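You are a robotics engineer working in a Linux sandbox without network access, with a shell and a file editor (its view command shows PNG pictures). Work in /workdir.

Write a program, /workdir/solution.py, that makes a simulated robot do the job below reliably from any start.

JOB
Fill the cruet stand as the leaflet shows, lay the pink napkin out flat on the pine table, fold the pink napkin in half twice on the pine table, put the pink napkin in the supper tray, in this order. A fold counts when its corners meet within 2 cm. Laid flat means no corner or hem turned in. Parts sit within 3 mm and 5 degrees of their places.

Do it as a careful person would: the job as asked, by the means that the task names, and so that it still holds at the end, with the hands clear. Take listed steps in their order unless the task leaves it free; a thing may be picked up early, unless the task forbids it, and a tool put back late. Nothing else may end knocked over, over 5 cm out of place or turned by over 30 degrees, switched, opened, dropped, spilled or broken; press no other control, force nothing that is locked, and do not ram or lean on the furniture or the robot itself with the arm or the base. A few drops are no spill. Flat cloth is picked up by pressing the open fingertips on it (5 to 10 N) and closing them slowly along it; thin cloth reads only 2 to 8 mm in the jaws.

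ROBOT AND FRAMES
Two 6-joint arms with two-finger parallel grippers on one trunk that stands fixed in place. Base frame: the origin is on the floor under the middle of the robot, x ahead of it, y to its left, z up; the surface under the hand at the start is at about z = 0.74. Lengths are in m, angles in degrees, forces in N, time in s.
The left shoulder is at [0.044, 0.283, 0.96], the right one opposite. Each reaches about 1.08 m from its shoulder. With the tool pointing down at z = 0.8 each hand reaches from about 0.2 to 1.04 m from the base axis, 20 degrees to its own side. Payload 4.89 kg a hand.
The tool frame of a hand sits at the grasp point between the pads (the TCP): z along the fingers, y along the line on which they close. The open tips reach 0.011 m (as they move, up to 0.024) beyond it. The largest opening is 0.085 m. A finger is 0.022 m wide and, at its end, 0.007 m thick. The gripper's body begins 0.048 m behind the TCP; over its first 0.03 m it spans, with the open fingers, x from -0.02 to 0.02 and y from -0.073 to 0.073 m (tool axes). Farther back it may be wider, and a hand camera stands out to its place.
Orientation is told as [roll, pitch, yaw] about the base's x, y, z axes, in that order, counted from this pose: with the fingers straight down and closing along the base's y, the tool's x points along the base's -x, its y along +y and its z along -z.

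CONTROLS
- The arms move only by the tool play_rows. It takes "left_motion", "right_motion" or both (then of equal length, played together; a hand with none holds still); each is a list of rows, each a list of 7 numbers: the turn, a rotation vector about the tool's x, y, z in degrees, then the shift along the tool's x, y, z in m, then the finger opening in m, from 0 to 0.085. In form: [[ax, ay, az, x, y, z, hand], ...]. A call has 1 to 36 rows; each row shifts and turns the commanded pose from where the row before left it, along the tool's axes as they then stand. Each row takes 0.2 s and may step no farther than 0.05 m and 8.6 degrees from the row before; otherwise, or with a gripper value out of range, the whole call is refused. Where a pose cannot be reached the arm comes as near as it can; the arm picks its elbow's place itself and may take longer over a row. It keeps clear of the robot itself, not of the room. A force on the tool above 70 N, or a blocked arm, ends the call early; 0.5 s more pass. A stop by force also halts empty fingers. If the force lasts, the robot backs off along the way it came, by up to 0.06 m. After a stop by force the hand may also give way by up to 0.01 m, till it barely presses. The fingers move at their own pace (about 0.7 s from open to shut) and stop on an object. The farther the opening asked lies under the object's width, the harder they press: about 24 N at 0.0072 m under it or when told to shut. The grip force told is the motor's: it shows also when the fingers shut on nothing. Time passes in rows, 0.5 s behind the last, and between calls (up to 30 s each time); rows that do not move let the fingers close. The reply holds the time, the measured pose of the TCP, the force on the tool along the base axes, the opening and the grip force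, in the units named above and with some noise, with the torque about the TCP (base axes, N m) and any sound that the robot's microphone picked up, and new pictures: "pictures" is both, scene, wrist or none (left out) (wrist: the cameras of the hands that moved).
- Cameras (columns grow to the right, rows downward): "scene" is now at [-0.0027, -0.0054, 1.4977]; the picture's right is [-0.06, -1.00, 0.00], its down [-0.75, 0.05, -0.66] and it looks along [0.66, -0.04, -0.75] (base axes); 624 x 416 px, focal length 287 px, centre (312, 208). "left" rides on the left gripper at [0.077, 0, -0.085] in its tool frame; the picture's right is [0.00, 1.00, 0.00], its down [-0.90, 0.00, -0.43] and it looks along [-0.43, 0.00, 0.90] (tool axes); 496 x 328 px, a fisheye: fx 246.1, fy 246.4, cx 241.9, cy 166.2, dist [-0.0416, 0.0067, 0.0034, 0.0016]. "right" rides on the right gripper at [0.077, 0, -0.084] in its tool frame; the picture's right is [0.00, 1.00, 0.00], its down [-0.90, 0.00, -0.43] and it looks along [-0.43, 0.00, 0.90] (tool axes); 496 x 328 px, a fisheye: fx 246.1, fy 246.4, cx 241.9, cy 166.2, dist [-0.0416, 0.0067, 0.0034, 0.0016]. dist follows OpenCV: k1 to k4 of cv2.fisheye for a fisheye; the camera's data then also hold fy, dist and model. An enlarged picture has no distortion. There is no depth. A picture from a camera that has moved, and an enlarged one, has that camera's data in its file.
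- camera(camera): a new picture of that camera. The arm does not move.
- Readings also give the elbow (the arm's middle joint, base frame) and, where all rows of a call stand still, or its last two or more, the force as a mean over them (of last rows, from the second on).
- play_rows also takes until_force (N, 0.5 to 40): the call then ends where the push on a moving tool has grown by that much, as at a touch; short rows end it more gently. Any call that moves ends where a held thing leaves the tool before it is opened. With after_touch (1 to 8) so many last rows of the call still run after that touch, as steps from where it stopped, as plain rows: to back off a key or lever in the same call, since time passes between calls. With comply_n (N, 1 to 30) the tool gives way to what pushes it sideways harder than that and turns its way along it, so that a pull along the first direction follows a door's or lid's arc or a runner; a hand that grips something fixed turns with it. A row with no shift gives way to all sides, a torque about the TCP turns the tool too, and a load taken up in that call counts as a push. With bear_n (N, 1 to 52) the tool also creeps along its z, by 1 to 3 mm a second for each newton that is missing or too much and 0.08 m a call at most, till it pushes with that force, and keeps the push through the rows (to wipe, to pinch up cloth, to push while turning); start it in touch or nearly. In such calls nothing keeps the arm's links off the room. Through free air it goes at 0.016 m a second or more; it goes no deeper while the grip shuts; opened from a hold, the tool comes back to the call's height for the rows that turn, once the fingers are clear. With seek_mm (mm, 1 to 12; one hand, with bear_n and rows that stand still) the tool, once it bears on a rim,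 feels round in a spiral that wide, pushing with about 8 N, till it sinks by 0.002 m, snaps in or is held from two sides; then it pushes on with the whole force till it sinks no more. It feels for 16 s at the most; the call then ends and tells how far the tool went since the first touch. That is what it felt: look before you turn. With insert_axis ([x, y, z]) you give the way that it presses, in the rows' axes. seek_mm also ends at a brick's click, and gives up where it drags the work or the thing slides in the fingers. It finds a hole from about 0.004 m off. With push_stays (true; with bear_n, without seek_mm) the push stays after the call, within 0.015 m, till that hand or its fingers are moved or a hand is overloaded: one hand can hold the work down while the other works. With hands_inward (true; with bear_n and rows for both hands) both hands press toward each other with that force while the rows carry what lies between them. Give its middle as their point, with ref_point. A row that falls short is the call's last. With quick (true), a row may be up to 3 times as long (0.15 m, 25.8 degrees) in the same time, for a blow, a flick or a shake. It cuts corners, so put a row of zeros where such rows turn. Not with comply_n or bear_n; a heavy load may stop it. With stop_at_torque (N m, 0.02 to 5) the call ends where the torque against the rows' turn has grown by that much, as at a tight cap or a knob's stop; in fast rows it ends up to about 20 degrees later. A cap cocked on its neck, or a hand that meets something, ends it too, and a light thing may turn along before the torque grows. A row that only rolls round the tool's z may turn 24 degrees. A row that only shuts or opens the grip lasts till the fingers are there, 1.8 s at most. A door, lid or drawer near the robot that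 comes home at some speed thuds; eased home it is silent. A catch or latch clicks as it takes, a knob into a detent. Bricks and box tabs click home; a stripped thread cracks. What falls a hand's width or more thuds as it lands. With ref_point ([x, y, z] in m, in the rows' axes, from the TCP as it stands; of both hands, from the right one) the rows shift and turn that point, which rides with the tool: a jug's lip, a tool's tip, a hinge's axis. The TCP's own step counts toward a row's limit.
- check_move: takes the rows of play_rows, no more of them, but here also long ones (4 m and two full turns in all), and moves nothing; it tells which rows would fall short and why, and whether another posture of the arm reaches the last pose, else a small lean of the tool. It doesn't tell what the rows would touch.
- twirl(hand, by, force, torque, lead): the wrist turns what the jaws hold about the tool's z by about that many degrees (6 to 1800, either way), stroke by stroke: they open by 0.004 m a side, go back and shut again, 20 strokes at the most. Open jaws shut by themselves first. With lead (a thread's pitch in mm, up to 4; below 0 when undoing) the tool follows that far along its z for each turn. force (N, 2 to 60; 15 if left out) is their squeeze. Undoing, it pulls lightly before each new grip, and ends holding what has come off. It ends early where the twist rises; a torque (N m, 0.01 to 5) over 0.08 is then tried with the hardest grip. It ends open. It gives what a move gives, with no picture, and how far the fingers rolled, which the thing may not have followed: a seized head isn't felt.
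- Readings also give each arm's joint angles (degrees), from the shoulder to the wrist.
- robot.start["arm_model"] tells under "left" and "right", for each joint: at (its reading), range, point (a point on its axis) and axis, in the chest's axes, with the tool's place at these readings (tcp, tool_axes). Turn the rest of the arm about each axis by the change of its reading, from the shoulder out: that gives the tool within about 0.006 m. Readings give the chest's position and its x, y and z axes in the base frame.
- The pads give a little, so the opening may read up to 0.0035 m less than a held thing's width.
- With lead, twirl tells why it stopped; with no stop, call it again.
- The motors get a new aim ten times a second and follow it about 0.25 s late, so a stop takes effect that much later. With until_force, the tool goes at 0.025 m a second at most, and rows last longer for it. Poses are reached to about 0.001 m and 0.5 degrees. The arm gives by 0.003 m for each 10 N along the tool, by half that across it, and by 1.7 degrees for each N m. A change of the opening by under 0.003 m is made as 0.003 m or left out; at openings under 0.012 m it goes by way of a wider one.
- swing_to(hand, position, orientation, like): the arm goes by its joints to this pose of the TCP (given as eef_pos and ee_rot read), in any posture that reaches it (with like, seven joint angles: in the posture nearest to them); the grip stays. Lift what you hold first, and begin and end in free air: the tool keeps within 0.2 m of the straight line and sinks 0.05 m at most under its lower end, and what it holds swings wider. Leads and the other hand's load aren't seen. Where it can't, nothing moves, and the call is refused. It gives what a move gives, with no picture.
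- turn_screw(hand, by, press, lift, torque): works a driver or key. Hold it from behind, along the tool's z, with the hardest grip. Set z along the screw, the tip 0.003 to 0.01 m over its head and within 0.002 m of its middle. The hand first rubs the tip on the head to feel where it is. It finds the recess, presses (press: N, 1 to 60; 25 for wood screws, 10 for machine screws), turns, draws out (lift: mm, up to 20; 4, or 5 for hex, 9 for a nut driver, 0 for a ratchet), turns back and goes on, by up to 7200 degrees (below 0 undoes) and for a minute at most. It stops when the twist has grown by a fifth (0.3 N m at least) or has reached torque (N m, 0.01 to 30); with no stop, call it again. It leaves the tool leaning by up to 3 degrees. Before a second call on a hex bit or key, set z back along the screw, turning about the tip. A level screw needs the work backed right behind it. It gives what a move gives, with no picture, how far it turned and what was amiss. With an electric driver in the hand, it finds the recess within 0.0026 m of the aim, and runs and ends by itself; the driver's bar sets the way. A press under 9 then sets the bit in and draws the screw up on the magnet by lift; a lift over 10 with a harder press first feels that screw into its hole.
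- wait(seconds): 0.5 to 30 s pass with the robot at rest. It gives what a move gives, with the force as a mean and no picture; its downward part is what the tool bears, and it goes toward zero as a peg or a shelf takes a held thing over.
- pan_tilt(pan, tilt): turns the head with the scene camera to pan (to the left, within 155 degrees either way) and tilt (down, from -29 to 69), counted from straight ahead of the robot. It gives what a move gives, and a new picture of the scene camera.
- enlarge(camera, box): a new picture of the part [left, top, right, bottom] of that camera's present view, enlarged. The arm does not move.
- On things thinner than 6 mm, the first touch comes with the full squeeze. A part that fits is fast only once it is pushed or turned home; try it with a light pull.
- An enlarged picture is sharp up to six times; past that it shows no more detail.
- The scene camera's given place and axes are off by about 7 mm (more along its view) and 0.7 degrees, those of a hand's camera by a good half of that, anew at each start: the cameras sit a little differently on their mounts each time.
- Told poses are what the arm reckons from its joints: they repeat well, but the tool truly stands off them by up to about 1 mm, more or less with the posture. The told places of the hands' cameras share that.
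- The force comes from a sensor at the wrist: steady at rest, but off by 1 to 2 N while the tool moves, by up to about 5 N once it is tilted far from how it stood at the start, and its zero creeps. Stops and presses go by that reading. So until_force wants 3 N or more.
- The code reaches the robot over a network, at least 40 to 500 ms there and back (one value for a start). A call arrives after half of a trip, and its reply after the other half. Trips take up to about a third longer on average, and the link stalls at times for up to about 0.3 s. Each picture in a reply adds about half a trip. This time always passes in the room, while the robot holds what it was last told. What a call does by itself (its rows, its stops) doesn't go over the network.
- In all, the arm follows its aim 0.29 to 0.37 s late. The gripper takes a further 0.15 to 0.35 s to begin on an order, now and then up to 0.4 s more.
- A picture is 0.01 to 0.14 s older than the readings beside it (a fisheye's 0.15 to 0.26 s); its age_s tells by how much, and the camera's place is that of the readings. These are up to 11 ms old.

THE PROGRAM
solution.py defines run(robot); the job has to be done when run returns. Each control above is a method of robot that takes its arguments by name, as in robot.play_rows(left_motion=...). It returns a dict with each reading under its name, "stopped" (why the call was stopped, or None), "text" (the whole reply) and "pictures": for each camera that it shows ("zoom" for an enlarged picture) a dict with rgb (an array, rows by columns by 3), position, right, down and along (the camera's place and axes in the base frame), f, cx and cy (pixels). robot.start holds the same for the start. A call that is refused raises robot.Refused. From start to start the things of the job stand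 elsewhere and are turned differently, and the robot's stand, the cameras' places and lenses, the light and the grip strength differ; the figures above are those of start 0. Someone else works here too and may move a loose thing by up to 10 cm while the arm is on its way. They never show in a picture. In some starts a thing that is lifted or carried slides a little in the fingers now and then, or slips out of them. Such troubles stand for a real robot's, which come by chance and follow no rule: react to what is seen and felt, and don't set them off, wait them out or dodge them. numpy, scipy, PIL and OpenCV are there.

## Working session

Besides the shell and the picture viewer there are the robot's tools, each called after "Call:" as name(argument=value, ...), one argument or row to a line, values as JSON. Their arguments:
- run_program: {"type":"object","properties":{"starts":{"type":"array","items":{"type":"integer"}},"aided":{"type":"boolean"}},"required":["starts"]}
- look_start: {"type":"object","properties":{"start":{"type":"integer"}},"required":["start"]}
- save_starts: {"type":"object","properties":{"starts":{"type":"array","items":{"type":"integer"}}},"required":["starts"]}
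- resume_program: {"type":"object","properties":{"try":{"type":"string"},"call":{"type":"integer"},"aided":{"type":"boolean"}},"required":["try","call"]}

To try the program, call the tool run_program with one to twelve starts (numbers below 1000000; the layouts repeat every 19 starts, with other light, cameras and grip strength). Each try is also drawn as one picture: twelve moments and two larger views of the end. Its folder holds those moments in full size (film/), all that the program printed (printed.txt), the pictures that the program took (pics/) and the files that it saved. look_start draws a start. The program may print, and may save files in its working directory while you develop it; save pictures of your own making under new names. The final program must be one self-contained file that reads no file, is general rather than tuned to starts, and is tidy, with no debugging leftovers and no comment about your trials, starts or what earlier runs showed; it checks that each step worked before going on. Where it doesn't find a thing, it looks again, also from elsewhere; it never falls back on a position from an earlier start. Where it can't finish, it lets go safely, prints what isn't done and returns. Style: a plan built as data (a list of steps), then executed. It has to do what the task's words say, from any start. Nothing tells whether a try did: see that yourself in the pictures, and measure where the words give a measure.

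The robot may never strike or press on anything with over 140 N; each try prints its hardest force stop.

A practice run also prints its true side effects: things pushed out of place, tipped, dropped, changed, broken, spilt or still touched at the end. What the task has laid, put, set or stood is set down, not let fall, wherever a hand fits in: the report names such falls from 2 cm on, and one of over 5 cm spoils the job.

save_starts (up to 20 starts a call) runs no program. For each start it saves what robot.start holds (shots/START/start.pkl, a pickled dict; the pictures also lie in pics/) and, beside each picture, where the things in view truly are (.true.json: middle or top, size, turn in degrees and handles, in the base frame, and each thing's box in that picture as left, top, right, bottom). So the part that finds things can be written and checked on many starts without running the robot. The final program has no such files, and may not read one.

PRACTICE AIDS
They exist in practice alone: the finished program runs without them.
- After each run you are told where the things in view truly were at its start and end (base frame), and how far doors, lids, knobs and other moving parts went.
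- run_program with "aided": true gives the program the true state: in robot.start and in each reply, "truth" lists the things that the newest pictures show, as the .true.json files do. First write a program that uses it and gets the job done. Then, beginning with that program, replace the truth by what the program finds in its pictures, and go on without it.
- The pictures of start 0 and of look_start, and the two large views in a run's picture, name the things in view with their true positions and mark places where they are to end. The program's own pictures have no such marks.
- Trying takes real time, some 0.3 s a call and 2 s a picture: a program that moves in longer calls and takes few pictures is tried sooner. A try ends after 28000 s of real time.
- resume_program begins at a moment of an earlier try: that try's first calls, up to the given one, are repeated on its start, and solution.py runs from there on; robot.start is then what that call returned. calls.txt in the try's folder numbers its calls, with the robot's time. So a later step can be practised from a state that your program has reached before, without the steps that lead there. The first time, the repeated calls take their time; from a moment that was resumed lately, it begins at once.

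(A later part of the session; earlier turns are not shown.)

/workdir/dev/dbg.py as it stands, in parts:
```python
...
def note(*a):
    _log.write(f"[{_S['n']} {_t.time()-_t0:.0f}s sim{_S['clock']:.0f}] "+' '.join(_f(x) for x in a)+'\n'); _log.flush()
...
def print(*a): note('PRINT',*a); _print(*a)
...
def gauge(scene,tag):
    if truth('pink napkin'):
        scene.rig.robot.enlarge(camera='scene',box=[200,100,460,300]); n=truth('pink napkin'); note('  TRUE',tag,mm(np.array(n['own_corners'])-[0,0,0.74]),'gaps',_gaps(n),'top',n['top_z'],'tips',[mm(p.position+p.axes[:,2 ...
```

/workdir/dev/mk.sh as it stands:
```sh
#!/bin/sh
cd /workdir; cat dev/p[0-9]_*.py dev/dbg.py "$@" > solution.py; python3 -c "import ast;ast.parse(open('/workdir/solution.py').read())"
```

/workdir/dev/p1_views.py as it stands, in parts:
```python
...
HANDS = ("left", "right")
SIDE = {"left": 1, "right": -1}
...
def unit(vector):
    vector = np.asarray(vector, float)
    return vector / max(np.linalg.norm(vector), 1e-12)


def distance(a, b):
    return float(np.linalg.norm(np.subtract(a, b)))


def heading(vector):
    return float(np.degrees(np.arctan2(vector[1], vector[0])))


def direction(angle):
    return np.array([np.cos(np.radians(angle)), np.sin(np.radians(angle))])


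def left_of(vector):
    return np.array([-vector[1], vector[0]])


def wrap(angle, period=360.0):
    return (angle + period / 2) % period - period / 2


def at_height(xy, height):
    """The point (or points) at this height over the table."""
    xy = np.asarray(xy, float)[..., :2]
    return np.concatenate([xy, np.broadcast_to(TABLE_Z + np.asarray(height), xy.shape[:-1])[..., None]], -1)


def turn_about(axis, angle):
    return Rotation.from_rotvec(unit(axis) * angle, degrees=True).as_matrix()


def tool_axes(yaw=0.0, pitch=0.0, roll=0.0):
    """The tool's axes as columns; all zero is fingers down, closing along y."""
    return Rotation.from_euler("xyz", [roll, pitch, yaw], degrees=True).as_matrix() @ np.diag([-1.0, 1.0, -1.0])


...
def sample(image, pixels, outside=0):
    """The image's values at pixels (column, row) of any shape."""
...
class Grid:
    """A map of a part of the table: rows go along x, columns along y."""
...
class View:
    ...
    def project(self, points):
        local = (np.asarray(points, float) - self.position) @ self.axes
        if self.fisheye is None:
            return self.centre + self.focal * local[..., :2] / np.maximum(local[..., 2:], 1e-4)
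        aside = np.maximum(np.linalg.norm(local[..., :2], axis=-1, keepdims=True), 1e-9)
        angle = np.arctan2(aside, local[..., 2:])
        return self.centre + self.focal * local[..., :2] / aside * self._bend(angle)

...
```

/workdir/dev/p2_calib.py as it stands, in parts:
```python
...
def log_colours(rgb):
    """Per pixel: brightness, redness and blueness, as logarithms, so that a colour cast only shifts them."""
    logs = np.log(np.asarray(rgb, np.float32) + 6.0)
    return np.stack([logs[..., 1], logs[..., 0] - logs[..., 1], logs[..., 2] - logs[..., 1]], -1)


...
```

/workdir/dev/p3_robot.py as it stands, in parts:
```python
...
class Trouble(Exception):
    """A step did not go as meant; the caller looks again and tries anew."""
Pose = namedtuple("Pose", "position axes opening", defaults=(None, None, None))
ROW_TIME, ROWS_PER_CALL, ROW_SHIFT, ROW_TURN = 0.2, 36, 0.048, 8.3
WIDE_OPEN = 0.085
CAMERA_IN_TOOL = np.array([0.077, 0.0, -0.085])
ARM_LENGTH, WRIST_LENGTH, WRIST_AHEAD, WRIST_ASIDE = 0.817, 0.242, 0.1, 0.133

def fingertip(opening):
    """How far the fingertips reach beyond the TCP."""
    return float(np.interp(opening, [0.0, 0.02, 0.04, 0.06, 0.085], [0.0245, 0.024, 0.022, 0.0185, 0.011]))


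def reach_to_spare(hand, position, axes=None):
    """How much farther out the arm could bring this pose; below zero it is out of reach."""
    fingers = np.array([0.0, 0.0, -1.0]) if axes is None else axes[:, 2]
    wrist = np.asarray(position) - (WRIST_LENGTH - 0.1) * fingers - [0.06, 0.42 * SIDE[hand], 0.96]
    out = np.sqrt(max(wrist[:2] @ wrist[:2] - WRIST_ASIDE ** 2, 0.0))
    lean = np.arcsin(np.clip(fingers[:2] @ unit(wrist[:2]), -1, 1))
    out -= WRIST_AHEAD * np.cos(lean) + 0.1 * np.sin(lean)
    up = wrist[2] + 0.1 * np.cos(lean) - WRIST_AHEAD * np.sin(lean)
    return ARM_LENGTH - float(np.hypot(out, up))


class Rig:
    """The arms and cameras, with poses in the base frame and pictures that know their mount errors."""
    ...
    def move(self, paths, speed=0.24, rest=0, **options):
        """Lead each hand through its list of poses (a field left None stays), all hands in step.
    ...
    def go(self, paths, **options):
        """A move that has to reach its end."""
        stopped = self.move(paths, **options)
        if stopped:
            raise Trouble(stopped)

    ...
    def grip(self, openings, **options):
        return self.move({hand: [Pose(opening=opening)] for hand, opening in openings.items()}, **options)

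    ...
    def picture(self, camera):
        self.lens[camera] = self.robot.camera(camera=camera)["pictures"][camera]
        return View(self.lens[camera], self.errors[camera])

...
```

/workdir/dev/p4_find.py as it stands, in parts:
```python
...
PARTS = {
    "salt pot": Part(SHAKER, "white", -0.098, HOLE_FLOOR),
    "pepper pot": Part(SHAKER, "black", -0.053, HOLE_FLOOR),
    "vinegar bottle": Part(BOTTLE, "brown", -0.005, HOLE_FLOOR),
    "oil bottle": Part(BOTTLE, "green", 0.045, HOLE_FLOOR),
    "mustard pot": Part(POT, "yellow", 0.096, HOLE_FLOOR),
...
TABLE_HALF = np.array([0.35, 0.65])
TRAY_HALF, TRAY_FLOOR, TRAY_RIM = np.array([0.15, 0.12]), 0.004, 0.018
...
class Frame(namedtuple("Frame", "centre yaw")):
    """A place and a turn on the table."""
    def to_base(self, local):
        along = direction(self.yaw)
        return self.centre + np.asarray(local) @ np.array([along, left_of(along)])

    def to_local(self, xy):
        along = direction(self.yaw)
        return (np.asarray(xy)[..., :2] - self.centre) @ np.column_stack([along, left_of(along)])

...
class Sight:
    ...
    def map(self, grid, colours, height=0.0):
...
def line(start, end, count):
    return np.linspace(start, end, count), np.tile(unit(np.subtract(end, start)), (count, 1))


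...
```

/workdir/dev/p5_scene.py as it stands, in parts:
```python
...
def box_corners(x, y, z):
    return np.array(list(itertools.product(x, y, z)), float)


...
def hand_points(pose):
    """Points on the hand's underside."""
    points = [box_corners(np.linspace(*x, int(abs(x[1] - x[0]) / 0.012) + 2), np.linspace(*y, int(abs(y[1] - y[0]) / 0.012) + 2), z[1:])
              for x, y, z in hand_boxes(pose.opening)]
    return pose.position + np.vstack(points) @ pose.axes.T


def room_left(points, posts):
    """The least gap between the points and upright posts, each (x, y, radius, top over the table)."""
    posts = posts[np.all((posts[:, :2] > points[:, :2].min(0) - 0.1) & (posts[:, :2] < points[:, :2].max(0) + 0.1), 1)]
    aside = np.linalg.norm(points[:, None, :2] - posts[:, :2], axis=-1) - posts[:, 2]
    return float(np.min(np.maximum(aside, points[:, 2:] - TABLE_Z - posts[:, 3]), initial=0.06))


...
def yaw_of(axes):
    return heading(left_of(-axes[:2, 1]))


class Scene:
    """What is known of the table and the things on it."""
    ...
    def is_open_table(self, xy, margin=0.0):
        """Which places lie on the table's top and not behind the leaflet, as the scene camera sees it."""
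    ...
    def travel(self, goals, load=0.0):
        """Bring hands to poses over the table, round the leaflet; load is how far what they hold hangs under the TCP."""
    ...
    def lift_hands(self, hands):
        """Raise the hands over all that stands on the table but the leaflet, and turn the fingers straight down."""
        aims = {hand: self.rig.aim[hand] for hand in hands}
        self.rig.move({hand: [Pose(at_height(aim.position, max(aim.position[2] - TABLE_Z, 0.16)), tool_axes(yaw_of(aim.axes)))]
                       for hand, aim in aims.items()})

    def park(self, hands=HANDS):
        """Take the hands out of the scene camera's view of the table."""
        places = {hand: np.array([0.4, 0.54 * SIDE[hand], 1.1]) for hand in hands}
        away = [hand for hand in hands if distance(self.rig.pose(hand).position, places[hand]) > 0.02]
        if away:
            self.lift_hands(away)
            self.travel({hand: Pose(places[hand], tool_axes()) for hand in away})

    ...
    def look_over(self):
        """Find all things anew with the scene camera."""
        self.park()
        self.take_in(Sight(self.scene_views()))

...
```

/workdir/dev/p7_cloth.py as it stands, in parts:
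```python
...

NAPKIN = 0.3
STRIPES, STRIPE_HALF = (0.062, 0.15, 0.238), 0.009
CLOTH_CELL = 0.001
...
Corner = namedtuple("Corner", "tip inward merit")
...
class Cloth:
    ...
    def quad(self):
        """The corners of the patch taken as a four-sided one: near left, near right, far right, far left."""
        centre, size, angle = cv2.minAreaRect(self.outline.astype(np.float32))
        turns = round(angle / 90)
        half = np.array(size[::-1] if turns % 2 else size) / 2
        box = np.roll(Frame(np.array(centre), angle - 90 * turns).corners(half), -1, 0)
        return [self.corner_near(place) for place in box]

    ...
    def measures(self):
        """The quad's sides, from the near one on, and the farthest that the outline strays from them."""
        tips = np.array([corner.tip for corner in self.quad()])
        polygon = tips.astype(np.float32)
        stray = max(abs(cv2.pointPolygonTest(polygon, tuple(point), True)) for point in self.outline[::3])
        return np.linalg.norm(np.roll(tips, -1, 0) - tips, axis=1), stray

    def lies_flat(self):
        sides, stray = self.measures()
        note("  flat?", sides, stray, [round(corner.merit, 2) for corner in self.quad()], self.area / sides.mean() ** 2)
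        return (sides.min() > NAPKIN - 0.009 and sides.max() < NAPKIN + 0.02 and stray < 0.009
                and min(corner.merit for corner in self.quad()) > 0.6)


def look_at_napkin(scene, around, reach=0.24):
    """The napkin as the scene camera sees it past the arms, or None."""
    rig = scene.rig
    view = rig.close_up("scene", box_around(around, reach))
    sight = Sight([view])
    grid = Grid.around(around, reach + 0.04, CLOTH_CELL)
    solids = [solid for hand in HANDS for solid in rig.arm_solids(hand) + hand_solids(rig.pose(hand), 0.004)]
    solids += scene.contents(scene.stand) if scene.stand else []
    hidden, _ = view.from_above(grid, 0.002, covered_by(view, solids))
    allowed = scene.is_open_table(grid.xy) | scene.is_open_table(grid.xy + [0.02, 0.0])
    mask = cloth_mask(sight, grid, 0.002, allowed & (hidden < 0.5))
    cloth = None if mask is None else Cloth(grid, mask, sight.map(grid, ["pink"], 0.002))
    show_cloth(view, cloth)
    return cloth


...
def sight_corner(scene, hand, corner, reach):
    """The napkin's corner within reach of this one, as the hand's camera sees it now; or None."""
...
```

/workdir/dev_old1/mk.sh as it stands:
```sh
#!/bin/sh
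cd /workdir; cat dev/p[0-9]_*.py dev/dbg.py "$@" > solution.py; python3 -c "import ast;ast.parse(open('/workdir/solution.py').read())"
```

View /workdir/tmp/m.png

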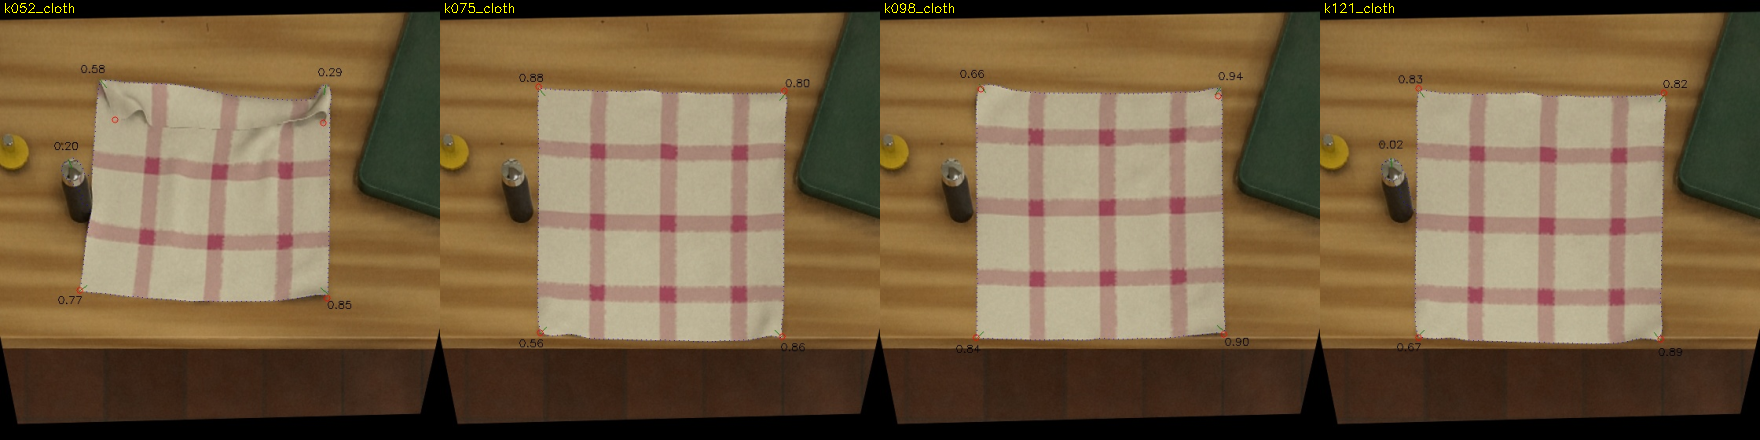

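```bash
cd /workdir && cp -r dev dev_old2 && python3 - <<'E'
s=open('dev/p3_robot.py').read()
s=s.replace('''    """How much farther out the arm could bring this pose; below zero it is out of reach."""
    fingers = np.array([0.0, 0.0, -1.0]) if axes is None else axes[:, 2]
''','''    """How much farther out, or nearer to its own shoulder, the arm could bring this pose; below zero it is out of reach."""
    fingers = np.array([0.0, 0.0, -1.0]) if axes is None else axes[:, 2]
    cramped = distance((position - WRIST_LENGTH * fingers)[:2], [0.044, 0.42 * SIDE[hand]]) - SHOULDER_ROOM
''').replace("    return ARM_LENGTH - float(np.hypot(out, up))","    return min(ARM_LENGTH - float(np.hypot(out, up)), cramped)")
s=s.replace("ARM_LENGTH, WRIST_LENGTH, WRIST_AHEAD, WRIST_ASIDE = 0.817, 0.242, 0.1, 0.133","ARM_LENGTH, WRIST_LENGTH, WRIST_AHEAD, WRIST_ASIDE, SHOULDER_ROOM = 0.817, 0.242, 0.1, 0.133, 0.277")
open('dev/p3_robot.py','w').write(s)
s=open('dev/p7_cloth.py').read()
s=s.replace("NAPKIN = 0.3\nSTRIPES, STRIPE_HALF = (0.062, 0.15, 0.238), 0.009","NAPKIN, FIRST_STRIPE, STRIPE_WIDTH = 0.312, 0.062, 0.018")
old=s[s.index("    def lies_flat"):s.index("def look_at_napkin")]
s=s.replace(old,'''    def is_folded(self, times):
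        """Whether the outline is that of the napkin laid flat and then folded in half so many times."""
        sides, stray = self.measures()
        note("  shape?", times, sides, stray, [round(corner.merit, 2) for corner in self.quad()])
        wanted = NAPKIN / np.array([(1, 1), (1, 2), (2, 2)][times] * 2)
        fits = any(np.all(np.abs(np.roll(sides, turn) - wanted - 0.002) < 0.015) for turn in (0, 1))
        return fits and stray < 0.013 and (times > 0 or min(corner.merit for corner in self.quad()) > 0.45)


''')
s+='''

def stripe_ahead(view, frame, height):
    """How far ahead of the frame's middle, along its first axis, the view shows a stripe run across."""
    lane = Grid((0.005, -0.01), (0.085, 0.01), 0.0005)
    redness = log_colours(sample(view.rgb, view.project(at_height(frame.to_base(lane.xy), height))))[..., 1].mean(1)
    width = int(STRIPE_WIDTH / lane.cell)
    pattern = np.concatenate([-np.ones(width // 3), np.full(width, 2 / 3), -np.ones(width // 3)])
    return lane.low[0] + (np.correlate(redness, pattern).argmax() + (len(pattern) - 1) / 2) * lane.cell
'''
open('dev/p7_cloth.py','w').write(s)
E
cat > dev/p8_napkin.py <<'E'


# ---------------------------------------------------------------- taking hold of the napkin

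PRESS_FORCE, EMPTY_JAWS = 8, 0.0008
OVERHANG, BITE = 0.021, 0.025
HANG_HEIGHT = 0.325


class Spoilt(Trouble):
    """The napkin does not lie as an earlier step should have left it."""


def tips_at(xy, height, axes, opening=0.0):
    """The pose with the fingertips at this height over the table."""
    return Pose(at_height(xy, height) - axes[:, 2] * fingertip(opening), axes, opening)


def tips_of(rig, hand):
    aim = rig.aim[hand]
    return aim.position + aim.axes[:, 2] * fingertip(0.0)


def across_edge(hand, splay=0.0):
    """The axes with which the fingers close along x and the hand's camera is on the outside; splay tips the wrist outwards."""
    return turn_about([1, 0, 0], -splay * SIDE[hand]) @ tool_axes(-90 * SIDE[hand])


def posed(frame, place, height, axes, lean=0.0, opening=0.0):
    """The fingertips at this place of the frame, with axes that turn with it; lean tips the hand along its first axis."""
    return tips_at(frame.to_base(place), height, turn_about([0, 0, 1], frame.yaw) @ turn_about([0, 1, 0], lean) @ axes, opening)


def raised(pose, height):
    return pose._replace(position=pose.position + [0, 0, height])


def drawn_back(pose):
    return pose._replace(position=pose.position - 0.034 * pose.axes[:, 2])


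def in_step(stations):
    return {hand: [station[hand] for station in stations] for hand in stations[0]}


def steepest_lean(scene, poses_at, leans):
    """The first of these leans at which the hands are in reach and clear of the things on the table."""
    posts = scene.posts(cloth=False)
    for lean in leans:
        if all(reach_to_spare(hand, drawn_back(pose).position, pose.axes) > 0.006
               and room_left(hand_points(pose._replace(opening=max(pose.opening, 0.025))), posts) > 0.008
               for hand, pose in poses_at(lean).items()):
            return lean
    return leans[-1]


def check_held(rig, hands):
    note("  held", [(hand, rig.width(hand)) for hand in hands])
    for hand in hands:
        if rig.width(hand) < EMPTY_JAWS:
            raise Trouble(f"the {hand} hand does not hold the napkin")


def let_go(scene, hands, opening):
    """Open the fingers and draw them back along their own line."""
    rig = scene.rig
    rig.grip({hand: opening for hand in hands})
    paths = {hand: [drawn_back(rig.aim[hand])] for hand in hands}
    if rig.move(paths, speed=0.06):
        rig.move(paths, speed=0.06)


def pinch_pose(scene, hand, xy, closing, opening, turn):
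    """The pose just over a pinch, the way round that leaves the most room; turn is how the hand will turn afterwards."""
    posts = scene.posts(cloth=False)

    def merit(pose):
        yaws = np.array([0.0, turn]) + yaw_of(pose.axes)
        camera_out = SIDE[hand] * pose.axes[1, 0]
        return (min(room_left(hand_points(pose), posts), 0.015) + 0.002 * camera_out
                - 0.001 * max(np.abs(yaws + 10).max() - 135, 0))

    return max((tips_at(xy, 0.007, tool_axes(yaw), opening) for yaw in wrap(heading(closing) + np.array([90, -90]))), key=merit)


def pinch(scene, hand, corner, outward):
    """Press the open fingertips on a corner and close them along it. Returns the axes that make the corner point outward."""
    rig = scene.rig
    for opening, force in ((0.042, 11), (0.048, 14), (0.054, 17)):
        def over(corner):
            turn = wrap(heading(outward) - heading(-corner.inward))
            return pinch_pose(scene, hand, corner.tip + (0.016 + opening / 2) * corner.inward, corner.inward, opening, turn), turn

        scene.travel({hand: raised(over(corner)[0], 0.09)})
        corner = sight_corner(scene, hand, corner, 0.03)
        if corner is None:
            raise Trouble("the napkin's corner is not where it was")
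        pose, turn = over(corner)
        rig.go({hand: [raised(pose, 0.06), pose]}, speed=0.12)
        rig.move({hand: [Pose()] * 6}, bear_n=force)
        start = rig.aim[hand].position
        closing = [Pose(start + np.append(corner.inward, 0) * (opening - gap) / 4, None, gap) for gap in np.linspace(opening, 0.007, 6)]
        rig.move({hand: closing}, rest=1, bear_n=force)
        rig.grip({hand: 0.0})
        lift = {hand: [Pose(at_height(rig.aim[hand].position, 0.05))]}
        if rig.move(lift, speed=0.06):
            rig.move(lift, speed=0.06)
        note("  pinch", hand, opening, rig.width(hand))
        if rig.width(hand) > EMPTY_JAWS + 0.0004:
            return turn_about([0, 0, 1], turn) @ pose.axes
        let_go(scene, [hand], 0.04)
    raise Trouble("the fingers got no hold of the napkin's corner")


def hem_frame(left, right):
    """The frame in the middle between two corners, with its first axis into the napkin if the hem faces the robot."""
    return Frame((left.tip + right.tip) / 2, heading(left.tip - right.tip) - 90)


def slide(scene, fingers, start, goal, marks=None, level=0.0):
    """Press fingertips on a flat thing and move it as a whole from one frame to another.

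    fingers gives each hand's place, axes and opening in the frame; marks, two pairs of a hand and a corner
    of the napkin, by which the start is first set right; level, the height of what is pressed.
    """
    rig = scene.rig

    def poses(part, height):
        frame = Frame(start.centre + part * (goal.centre - start.centre), start.yaw + part * wrap(goal.yaw - start.yaw))
        return {hand: posed(frame, place, level + height, axes, opening=opening) for hand, (place, axes, opening) in fingers.items()}

    scene.travel(poses(0, 0.07))
    if marks:
        seen = [sight_corner(scene, hand, corner, 0.02) for hand, corner in marks]
        if None in seen:
            raise Trouble("the napkin is not where it was")
        expected, found = hem_frame(*(corner for _, corner in marks)), hem_frame(*seen)
        start = Frame(found.to_base(expected.to_local(start.centre)), start.yaw + found.yaw - expected.yaw)
    rig.go(in_step([poses(0, 0.025)]), speed=0.12)
    if rig.move(in_step([poses(0, 0.009)]), until_force=8):
        raise Trouble("the fingertips met something in their way")
    rig.move({hand: [Pose()] * 6 for hand in fingers}, bear_n=PRESS_FORCE)
    sunk = {hand: rig.aim[hand].position[2] - pose.position[2] for hand, pose in poses(0, 0.0).items()}
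    way = max(distance(poses(0, 0)[hand].position, poses(1, 0)[hand].position) for hand in fingers)
    count = int(np.clip(max(way / 0.012, abs(wrap(goal.yaw - start.yaw)) / 5), 2, ROWS_PER_CALL - 2))
    rig.go(in_step([{hand: raised(pose, sunk[hand]) for hand, pose in poses(part, 0.0).items()}
                    for part in np.arange(1, count + 1) / count]), rest=1, bear_n=PRESS_FORCE)
    rig.go(in_step([poses(1, 0.06)]))


def scoop_poses(bed, places, axes, lean, depth, height, opening):
    """The hands at their places along the table's edge, with the outer fingertip so far in from it and so high."""
    inner = direction(-lean) * opening / 2
    return {hand: posed(bed, [depth + inner[0], place], height + inner[1], axes[hand], lean, opening) for hand, place in places.items()}


def scoop(scene, places, axes, inset=None):
    """Take what hangs over the table's edge by its two faces; with an inset, so far in from its sides as the hands see them."""
    rig, bed = scene.rig, scene.bed
    lean = steepest_lean(scene, lambda lean: scoop_poses(bed, places, axes, lean, 0.0, 0.06, WIDE_OPEN), (-30, -26, -22, -18))

    def poses(depth, height, opening=WIDE_OPEN):
        return scoop_poses(bed, places, axes, lean, depth, height, opening)

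    scene.travel(poses(-0.025, 0.05))
    for hand in places if inset else ():
        side = Corner(bed.to_base([0.0, places[hand] + inset * SIDE[hand]]), direction(bed.yaw - 45 * SIDE[hand]), 0.0)
        side = sight_corner(scene, hand, side, 0.02)
        if side is None:
            raise Trouble("the napkin does not hang over the table's edge")
        places = {**places, hand: bed.to_local(side.tip)[1] - inset * SIDE[hand]}
    rig.go(in_step([poses(-0.03, -0.01), poses(-0.022, -0.032)]), speed=0.1)
    rig.go(in_step([poses(-0.004, -0.032), poses(-0.004, 0.002), poses(0.002, 0.006)]
                   + [poses(0.002, 0.006, opening) for opening in np.linspace(WIDE_OPEN, 0.008, 9)[1:]]), speed=0.05)
    rig.go(in_step([poses(0.002, 0.006, 0.0)]), rest=4)
    gauge(scene, f"scooped {lean}")
    check_held(rig, places)


def slide_hem_over_edge(scene, left, right):
    fingers = {hand: ([0.04, (distance(left.tip, right.tip) / 2 - 0.035) * SIDE[hand]], across_edge(hand), 0.0) for hand in HANDS}
    goal = Frame(scene.bed.to_base([-OVERHANG, 0.0]), scene.bed.yaw)
    slide(scene, fingers, hem_frame(left, right), goal, list(zip(HANDS, (left, right))))
    gauge(scene, "slid")


def scoop_both_ends(scene, width):
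    """Take the end of this width that hangs over the edge in both hands. Returns their axes and their inset from its sides."""
    inset, splay = (0.032, 0) if width > 0.22 else (0.018, 9)
    axes = {hand: across_edge(hand, splay) for hand in HANDS}
    scoop(scene, {hand: (width / 2 - inset) * SIDE[hand] for hand in HANDS}, axes, inset)
    return axes, inset


# ---------------------------------------------------------------- the bed: the napkin's place at the table's near edge

BED_DEPTH, ROOM_WANTED = NAPKIN + 0.018, 0.024


def choose_bed(scene):
    """The stretch of the table's near edge with the most room for the napkin and the hands, and how much that is."""
    posts = scene.posts(cloth=False)
    sheet = box_corners(np.linspace(0, BED_DEPTH, 21), np.linspace(-NAPKIN / 2, NAPKIN / 2, 21), [0])[:, :2]
    places, axes = {hand: 0.125 * SIDE[hand] for hand in HANDS}, {hand: across_edge(hand) for hand in HANDS}
    options = []
    for across in np.arange(-0.2, 0.201, 0.01):
        bed = Frame(scene.table.to_base([-TABLE_HALF[0], scene.table.to_local([0.5, across])[1]]), scene.table.yaw)
        scooping = scoop_poses(bed, places, axes, -22, -0.032, 0.0, WIDE_OPEN)
        if all(reach_to_spare(hand, pose.position, pose.axes) > 0.008 for hand, pose in scooping.items()):
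            laying = [posed(bed, [BED_DEPTH - BITE, places[hand]], 0.016, axes[hand], 20, 0.025) for hand in HANDS]
            room = room_left(np.vstack([at_height(bed.to_base(sheet), 0.0), *map(hand_points, laying)]), posts)
            options.append((min(room, 0.04) + 0.2 * room - 0.08 * abs(across), room, bed))
    _, room, bed = max(options, key=lambda option: option[0])
    return bed, room


def shift_tray(scene, goal):
    """Slide the empty tray to this frame with the fingertips on its floor."""
    start = Frame(scene.tray.centre, wrap(scene.tray.yaw, 180))
    goal = Frame(goal.centre, start.yaw + wrap(goal.yaw - start.yaw, 180))
    slide(scene, {"right": ([0.0, 0.0], tool_axes(), 0.07)}, start, goal, level=TRAY_FLOOR)
    scene.look_over()
    note("  tray", scene.tray, goal)
    if not scene.tray or distance(scene.tray.centre, goal.centre) > 0.015 or abs(wrap(scene.tray.yaw - goal.yaw, 180)) > 10:
        raise Trouble("the tray has not followed the fingers")


def make_room(scene):
    """Choose the bed; where the tray leaves too little room for it, slide the tray aside for the time being."""
    scene.look_over()
    tray = scene.tray
    if not tray:
        raise Trouble("the tray is not in sight")
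    options = []
    for shift in (0.0, 0.06, 0.09, 0.12):
        scene.tray = Frame(tray.centre - shift * left_of(direction(scene.table.yaw)), tray.yaw)
        if not shift or scene.is_open_table(scene.tray.corners(TRAY_HALF)).all():
            bed, room = choose_bed(scene)
            options.append((min(room, ROOM_WANTED) - 0.05 * shift - 0.003 * (shift > 0), bed, scene.tray, room))
    _, scene.bed, goal, room = max(options, key=lambda option: option[0])
    note("  bed", scene.bed, room, goal.centre - tray.centre)
    scene.tray = tray
    if distance(goal.centre, tray.centre) > 0:
        scene.tray_home = scene.tray_home or tray
        shift_tray(scene, goal)


def put_tray_back(scene):
    if scene.tray_home:
        scene.look_over()
        if not scene.tray:
            raise Trouble("the tray is not in sight")
        shift_tray(scene, scene.tray_home)
        scene.tray_home = None


def find_napkin(scene):
    """Take the hands aside and look for the napkin on its bed, else all over the table."""
    scene.lift_hands(HANDS)
    scene.travel({hand: Pose(at_height(scene.bed.to_base([0.08, 0.38 * SIDE[hand]]), 0.22), tool_axes(-45 * SIDE[hand])) for hand in HANDS})
    around = scene.bed.to_base([NAPKIN / 2, 0.0])
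    cloth = look_at_napkin(scene, around)
    if cloth is None or np.abs(cloth.outline - around).max() > 0.23:
        scene.look_over()
        cloth = look_at_napkin(scene, scene.cloth.mean(0)) if len(scene.cloth) else None
    if cloth is None:
        raise Trouble("the napkin is not in sight")
    return cloth


def find_folded(scene, times):
    cloth = find_napkin(scene)
    if not cloth.is_folded(times):
        raise Spoilt(f"the napkin does not lie {('flat', 'folded in half', 'folded in four')[times]}")
    return cloth


# ---------------------------------------------------------------- laying the napkin out

def pair_merit(cloth, left, right):
    """How likely two corners are to be the ends of one hem that lies open, and to lie well for the hands."""
    span = distance(left.tip, right.tip)
    if not 0.08 < span < NAPKIN + 0.02:
        return -1.0
    hem = hem_frame(left, right)
    depth = hem.to_local(cloth.outline)[:, 0]
    uncrossed = direction(hem.yaw)[0]
    whole = span > NAPKIN - 0.014 and min(left.merit, right.merit) > 0.45
    return (left.merit + right.merit + span + 1.5 * whole - 8 * min(depth.max(), -depth.min())
            + 0.6 * uncrossed + 0.4 * uncrossed * np.sign(depth.mean()))


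def pinch_pair(scene, cloth, left, right):
    """Pinch two corners, drawing the first one away to make room for the other hand. Returns the axes for hanging."""
    rig = scene.rig
    way = -np.sign(hem_frame(left, right).to_local(cloth.centre)[0])
    outwards = {hand: unit([way, SIDE[hand]]) for hand in HANDS}
    corners = {"left": left, "right": right}
    first, second = sorted(HANDS, key=lambda hand: -corners[hand].merit)
    axes = {first: pinch(scene, first, corners[first], outwards[first])}
    apart = corners[first].tip - corners[second].tip
    goal = corners[second].tip + max(0.225, np.linalg.norm(apart) - 0.04) * unit(unit(apart) + [0, SIDE[first]])
    rig.go({first: [tips_at(goal, 0.035, axes[first])]}, speed=0.1)
    check_held(rig, [first])
    cloth = look_at_napkin(scene, cloth.centre, 0.22)
    if cloth:
        corners[second] = max(cloth.corners, default=corners[second],
                              key=lambda corner: corner.merit - 8 * distance(corner.tip, corners[second].tip))
    axes[second] = pinch(scene, second, corners[second], outwards[second])
    return axes


def hang_and_sweep(scene, axes, leans, opening):
    """Lift the napkin by two corners, draw the hem taut, and pull it onto the bed over the table's edge, which smooths it."""
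    rig, bed = scene.rig, scene.bed
    tips = np.array([bed.to_local(tips_of(rig, hand)) for hand in HANDS])
    span, depth = np.clip(distance(*tips) - 0.01, 0.17, NAPKIN - 0.08), float(np.clip(tips[:, 0].mean(), 0.04, 0.2))

    def poses(depth, height, lean=0.0):
        return {hand: posed(bed, [depth, span / 2 * SIDE[hand]], height, axes[hand], lean) for hand in HANDS}

    rig.go(in_step([poses(depth, 0.16), poses(0.06, HANG_HEIGHT)]), speed=0.18)
    check_held(rig, HANDS)
    span = NAPKIN
    rig.move(in_step([poses(0.06, HANG_HEIGHT)]), speed=0.01, until_force=3)
    span = distance(*(tips_of(rig, hand) for hand in HANDS)) - 0.005
    note("  taut", span)
    check_held(rig, HANDS)
    end = BED_DEPTH - BITE
    lean = steepest_lean(scene, lambda lean: poses(end, 0.016, lean), leans)
    rig.go(in_step([poses(0.06, HANG_HEIGHT), poses(-0.02, HANG_HEIGHT), poses(-0.02, 0.13)]), speed=0.18)
    rig.go(in_step([poses(0.05, 0.085), poses(0.13, 0.05, lean / 2), poses(end - 0.03, 0.03, lean), poses(end, 0.016, lean)]), speed=0.12)
    check_held(rig, HANDS)
    note("  lean", lean)
    let_go(scene, HANDS, opening)


def spread_once(scene, cloth):
    """One round of lifting the napkin by its best two corners and laying it down."""
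    corners = [corner for corner in cloth.corners if scene.bed.to_local(corner.tip + 0.03 * corner.inward)[0] > -0.005]
    left, right = max(itertools.permutations(corners, 2), key=lambda pair: pair_merit(cloth, *pair), default=(None, None))
    if left is None:
        raise Trouble("the napkin shows no two corners")
    hem, width = hem_frame(left, right), distance(left.tip, right.tip)
    note("  pair", left, right, pair_merit(cloth, left, right))
    square = all(corner.merit > 0.45 and corner.inward @ direction(hem.yaw - 45 * SIDE[hand]) > 0.9 for hand, corner in zip(HANDS, (left, right)))
    if square and width > 0.23 and abs(wrap(hem.yaw - scene.bed.yaw)) < 40:
        slide_hem_over_edge(scene, left, right)
        axes, _ = scoop_both_ends(scene, width)
        hang_and_sweep(scene, axes, (40, 30, 20, 10), 0.02)
    else:
        hang_and_sweep(scene, pinch_pair(scene, cloth, left, right), (20, 10, 0), 0.05)


def spread_napkin(scene):
    cloth = find_napkin(scene)
    for _ in range(4):
        if cloth.is_folded(0):
            return
        spread_once(scene, cloth)
        cloth = find_napkin(scene)
    if not cloth.is_folded(0):
        raise Trouble("the napkin does not lie flat")


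# ---------------------------------------------------------------- folding

PULL_BACK, MEETING = 0.05, 0.004

# How the held end comes down on the other: how far short of its goal, how high, and what share of the last lean.
DESCENT = ((0.13, 0.12, 0.35), (0.063, 0.08, 0.8), (0.026, 0.04, 1.0))


def bite_of(scene, hand, layers):
    """How much of the napkin's end the fingers have taken, told by how far ahead of them its first stripe lies."""
    fingertips = Frame(tips_of(scene.rig, hand)[:2], scene.bed.yaw)
    return FIRST_STRIPE - stripe_ahead(scene.rig.picture(hand), fingertips, 0.0025 * layers)


def fold_over(scene, width, lengths, layers):
    """Take the end that hangs over the edge and lay it on the far one; lengths are those of the left and right side."""
    rig, bed = scene.rig, scene.bed
    axes, inset = scoop_both_ends(scene, width)
    bites = np.array([bite_of(scene, hand, layers) for hand in HANDS])
    note("  bites", bites)
    if bites.min() < 0.008:
        raise Trouble("the fingers have taken too little of the napkin's end")
    across = np.array([bed.to_local(tips_of(rig, hand))[1] for hand in HANDS])
    outwards = inset * np.array([SIDE[hand] for hand in HANDS])
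    far = np.column_stack([np.array(lengths) - bites - PULL_BACK, across + outwards])

    def poses(depths, height, lean, shift=0.0):
        return {hand: posed(bed, [depth, place + shift], height, axes[hand], lean) for hand, depth, place in zip(HANDS, depths, across)}

    def over_goal(short, height, lean):
        return poses(far[:, 0] - bites - short, height, lean, np.mean(far[:, 1] - outwards - across))

    def far_corners():
        check_held(rig, HANDS)
        expected = [Corner(bed.to_base(place), -direction(bed.yaw + 45 * SIDE[hand]), 0.0) for hand, place in zip(HANDS, far)]
        return np.array([bed.to_local((sight_corner(scene, hand, corner, 0.03) or corner).tip) for hand, corner in zip(HANDS, expected)])

    lean = steepest_lean(scene, lambda lean: over_goal(-0.01, 0.016, lean), (45, 38, 30, 20))
    rig.go(in_step([poses([-PULL_BACK] * 2, 0.03, 0), poses([0.0] * 2, 0.075, 0)]), speed=0.1)
    lead = np.zeros(2)
    for _ in range(3):
        short, height, share = DESCENT[0]
        rig.go(in_step([over_goal(short, height, share * lean)]), speed=0.1, rest=2)
        far = far_corners()
        rig.go(in_step([over_goal(short - lead, height, share * lean) for short, height, share in DESCENT[1:]]
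                       + [over_goal(0.0, 0.016, lean)]), speed=0.08, rest=2)
        gaps = far_corners()[:, 0] - far[:, 0]
        note("  lean", lean, "gaps", gaps)
        gauge(scene, "landed")
        if gaps.max() < MEETING:
            break
        lead += gaps - 0.001
        far[:, 0] += gaps
        rig.go(in_step([over_goal(short, height, share * lean) for short, height, share in DESCENT[:0:-1]]), speed=0.1)
    let_go(scene, HANDS, 0.016 + 0.004 * layers)
    if gaps.max() > 2.5 * MEETING:
        raise Spoilt("the corners of the fold do not meet")


def first_fold(scene):
    cloth = find_folded(scene, 0)
    near_left, near_right, _, _ = cloth.quad()
    (width, right, _, left), _ = cloth.measures()
    slide_hem_over_edge(scene, near_left, near_right)
    fold_over(scene, width, (left, right), 1)
    find_folded(scene, 1)


def second_fold(scene):
    """Turn the folded napkin till one end hangs over the edge, and fold that end over."""
    bed, cloth = scene.bed, find_folded(scene, 1)
    corners, (sides, _) = cloth.quad(), cloth.measures()
    tips = np.array([corner.tip for corner in corners])
    half = max(sides[0] + sides[2], sides[1] + sides[3]) / 4
    if sides[0] > sides[1]:
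        near, far = HANDS if bed.centre[1] > 0 else HANDS[::-1]
        along = SIDE[near] * (tips[1] + tips[2] - tips[0] - tips[3])
        marks = list(zip(HANDS, corners[:2]))
    else:
        near, far = HANDS
        along = tips[2] + tips[3] - tips[0] - tips[1]
        marks = [(near, corners[0]), (far, corners[2])]
    fingers = {near: ([0.04 - half, 0.0], tool_axes(0), 0.0), far: ([half - 0.04, 0.0], tool_axes(90 * SIDE[near]), 0.0)}
    slide(scene, fingers, Frame(tips.mean(0), heading(along)), Frame(bed.to_base([half - OVERHANG, 0.0]), bed.yaw), marks)
    gauge(scene, "turned")
    fold_over(scene, NAPKIN / 2, (2 * half, 2 * half), 2)
    find_folded(scene, 2)


# ---------------------------------------------------------------- into the tray

# How the folded napkin is laid down: the fingertips' place along the tray and their height over its floor.
LAYING = ((0.06, 0.175), (0.05, 0.13), (0.005, 0.075), (-0.035, 0.035), (-0.055, 0.018))


def put_in_tray(scene):
    """Take the folded napkin by its last fold, and lay it into the tray with its open end first."""
    rig, bed, hand = scene.rig, scene.bed, "right"
    scene.look_over()
    if not scene.tray:
        raise Trouble("the tray is not in sight")
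    left, right, _, _ = find_folded(scene, 2).quad()
    goal = Frame(bed.to_base([-OVERHANG - 0.004, -0.03]), bed.yaw)
    slide(scene, {hand: ([0.06, 0.0], tool_axes(), WIDE_OPEN)}, hem_frame(left, right), goal, [(hand, left), (hand, right)], 0.004)
    gauge(scene, "slid")
    axes = across_edge(hand)
    scoop(scene, {hand: -0.03}, {hand: axes})
    rig.go({hand: [posed(bed, [0.0, -0.03], 0.06, axes, -20), posed(bed, [0.06, -0.03], 0.19, axes, -20)]}, speed=0.12)
    check_held(rig, [hand])
    tray = Frame(scene.tray.centre, wrap(scene.tray.yaw, 180))
    lean = steepest_lean(scene, lambda lean: {hand: posed(tray, [LAYING[-1][0], 0.0], 0.03, axes, lean)}, (-40, -30, -20))
    path = [posed(tray, [along, 0.0], TRAY_FLOOR + height, axes, lean) for along, height in LAYING]
    rig.go({hand: [raised(path[0], 0.01)]}, speed=0.15, rest=3)
    check_held(rig, [hand])
    gauge(scene, "hanging")
    rig.picture(hand)
    rig.go({hand: path}, speed=0.07, rest=1)
    gauge(scene, "laid")
    let_go(scene, [hand], 0.028)
    scene.park()
    cloth = look_at_napkin(scene, tray.centre)
    if cloth is None or not cloth.is_folded(2) or np.any(np.abs(tray.to_local(cloth.outline)) > TRAY_HALF):
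        raise Trouble("the napkin does not lie folded in the tray")
E
cat > dev/p9_plan.py <<'E'


# ---------------------------------------------------------------- the plan

Step = namedtuple("Step", "words action arguments", defaults=((),))

PLAN = [
    Step("look over the table", survey),
    *(Step(f"set the {name} in its place", seat_part, (name,)) for name in PARTS),
    Step("make room for the napkin", make_room),
    Step("lay the napkin out flat", spread_napkin),
    Step("fold the napkin in half", first_fold),
    Step("fold the napkin in half again", second_fold),
    Step("put the tray back", put_tray_back),
    Step("put the napkin in the tray", put_in_tray),
]


def run(robot):
    scene = Scene(Rig(robot))
    for step in PLAN:
        for attempt in range(2):
            note("STEP", step.words)
            try:
                step.action(scene, *step.arguments)
                break
            except Trouble as trouble:
                print(f"{step.words}: {trouble}")
                if isinstance(trouble, Spoilt) or step.action is put_in_tray:
                    break
                let_go(scene, HANDS, 0.06)
                scene.look_over()
        else:
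            if step.action is not seat_part:
                break
    scene.park()
E
sh dev/mk.sh; python3 -c "
exec(open('dev/room.py').read().split('if __name__==')[0]+open('dev/room.py').read().split('if __name__==')[1][:0])
"
```

```text
(no output)
```

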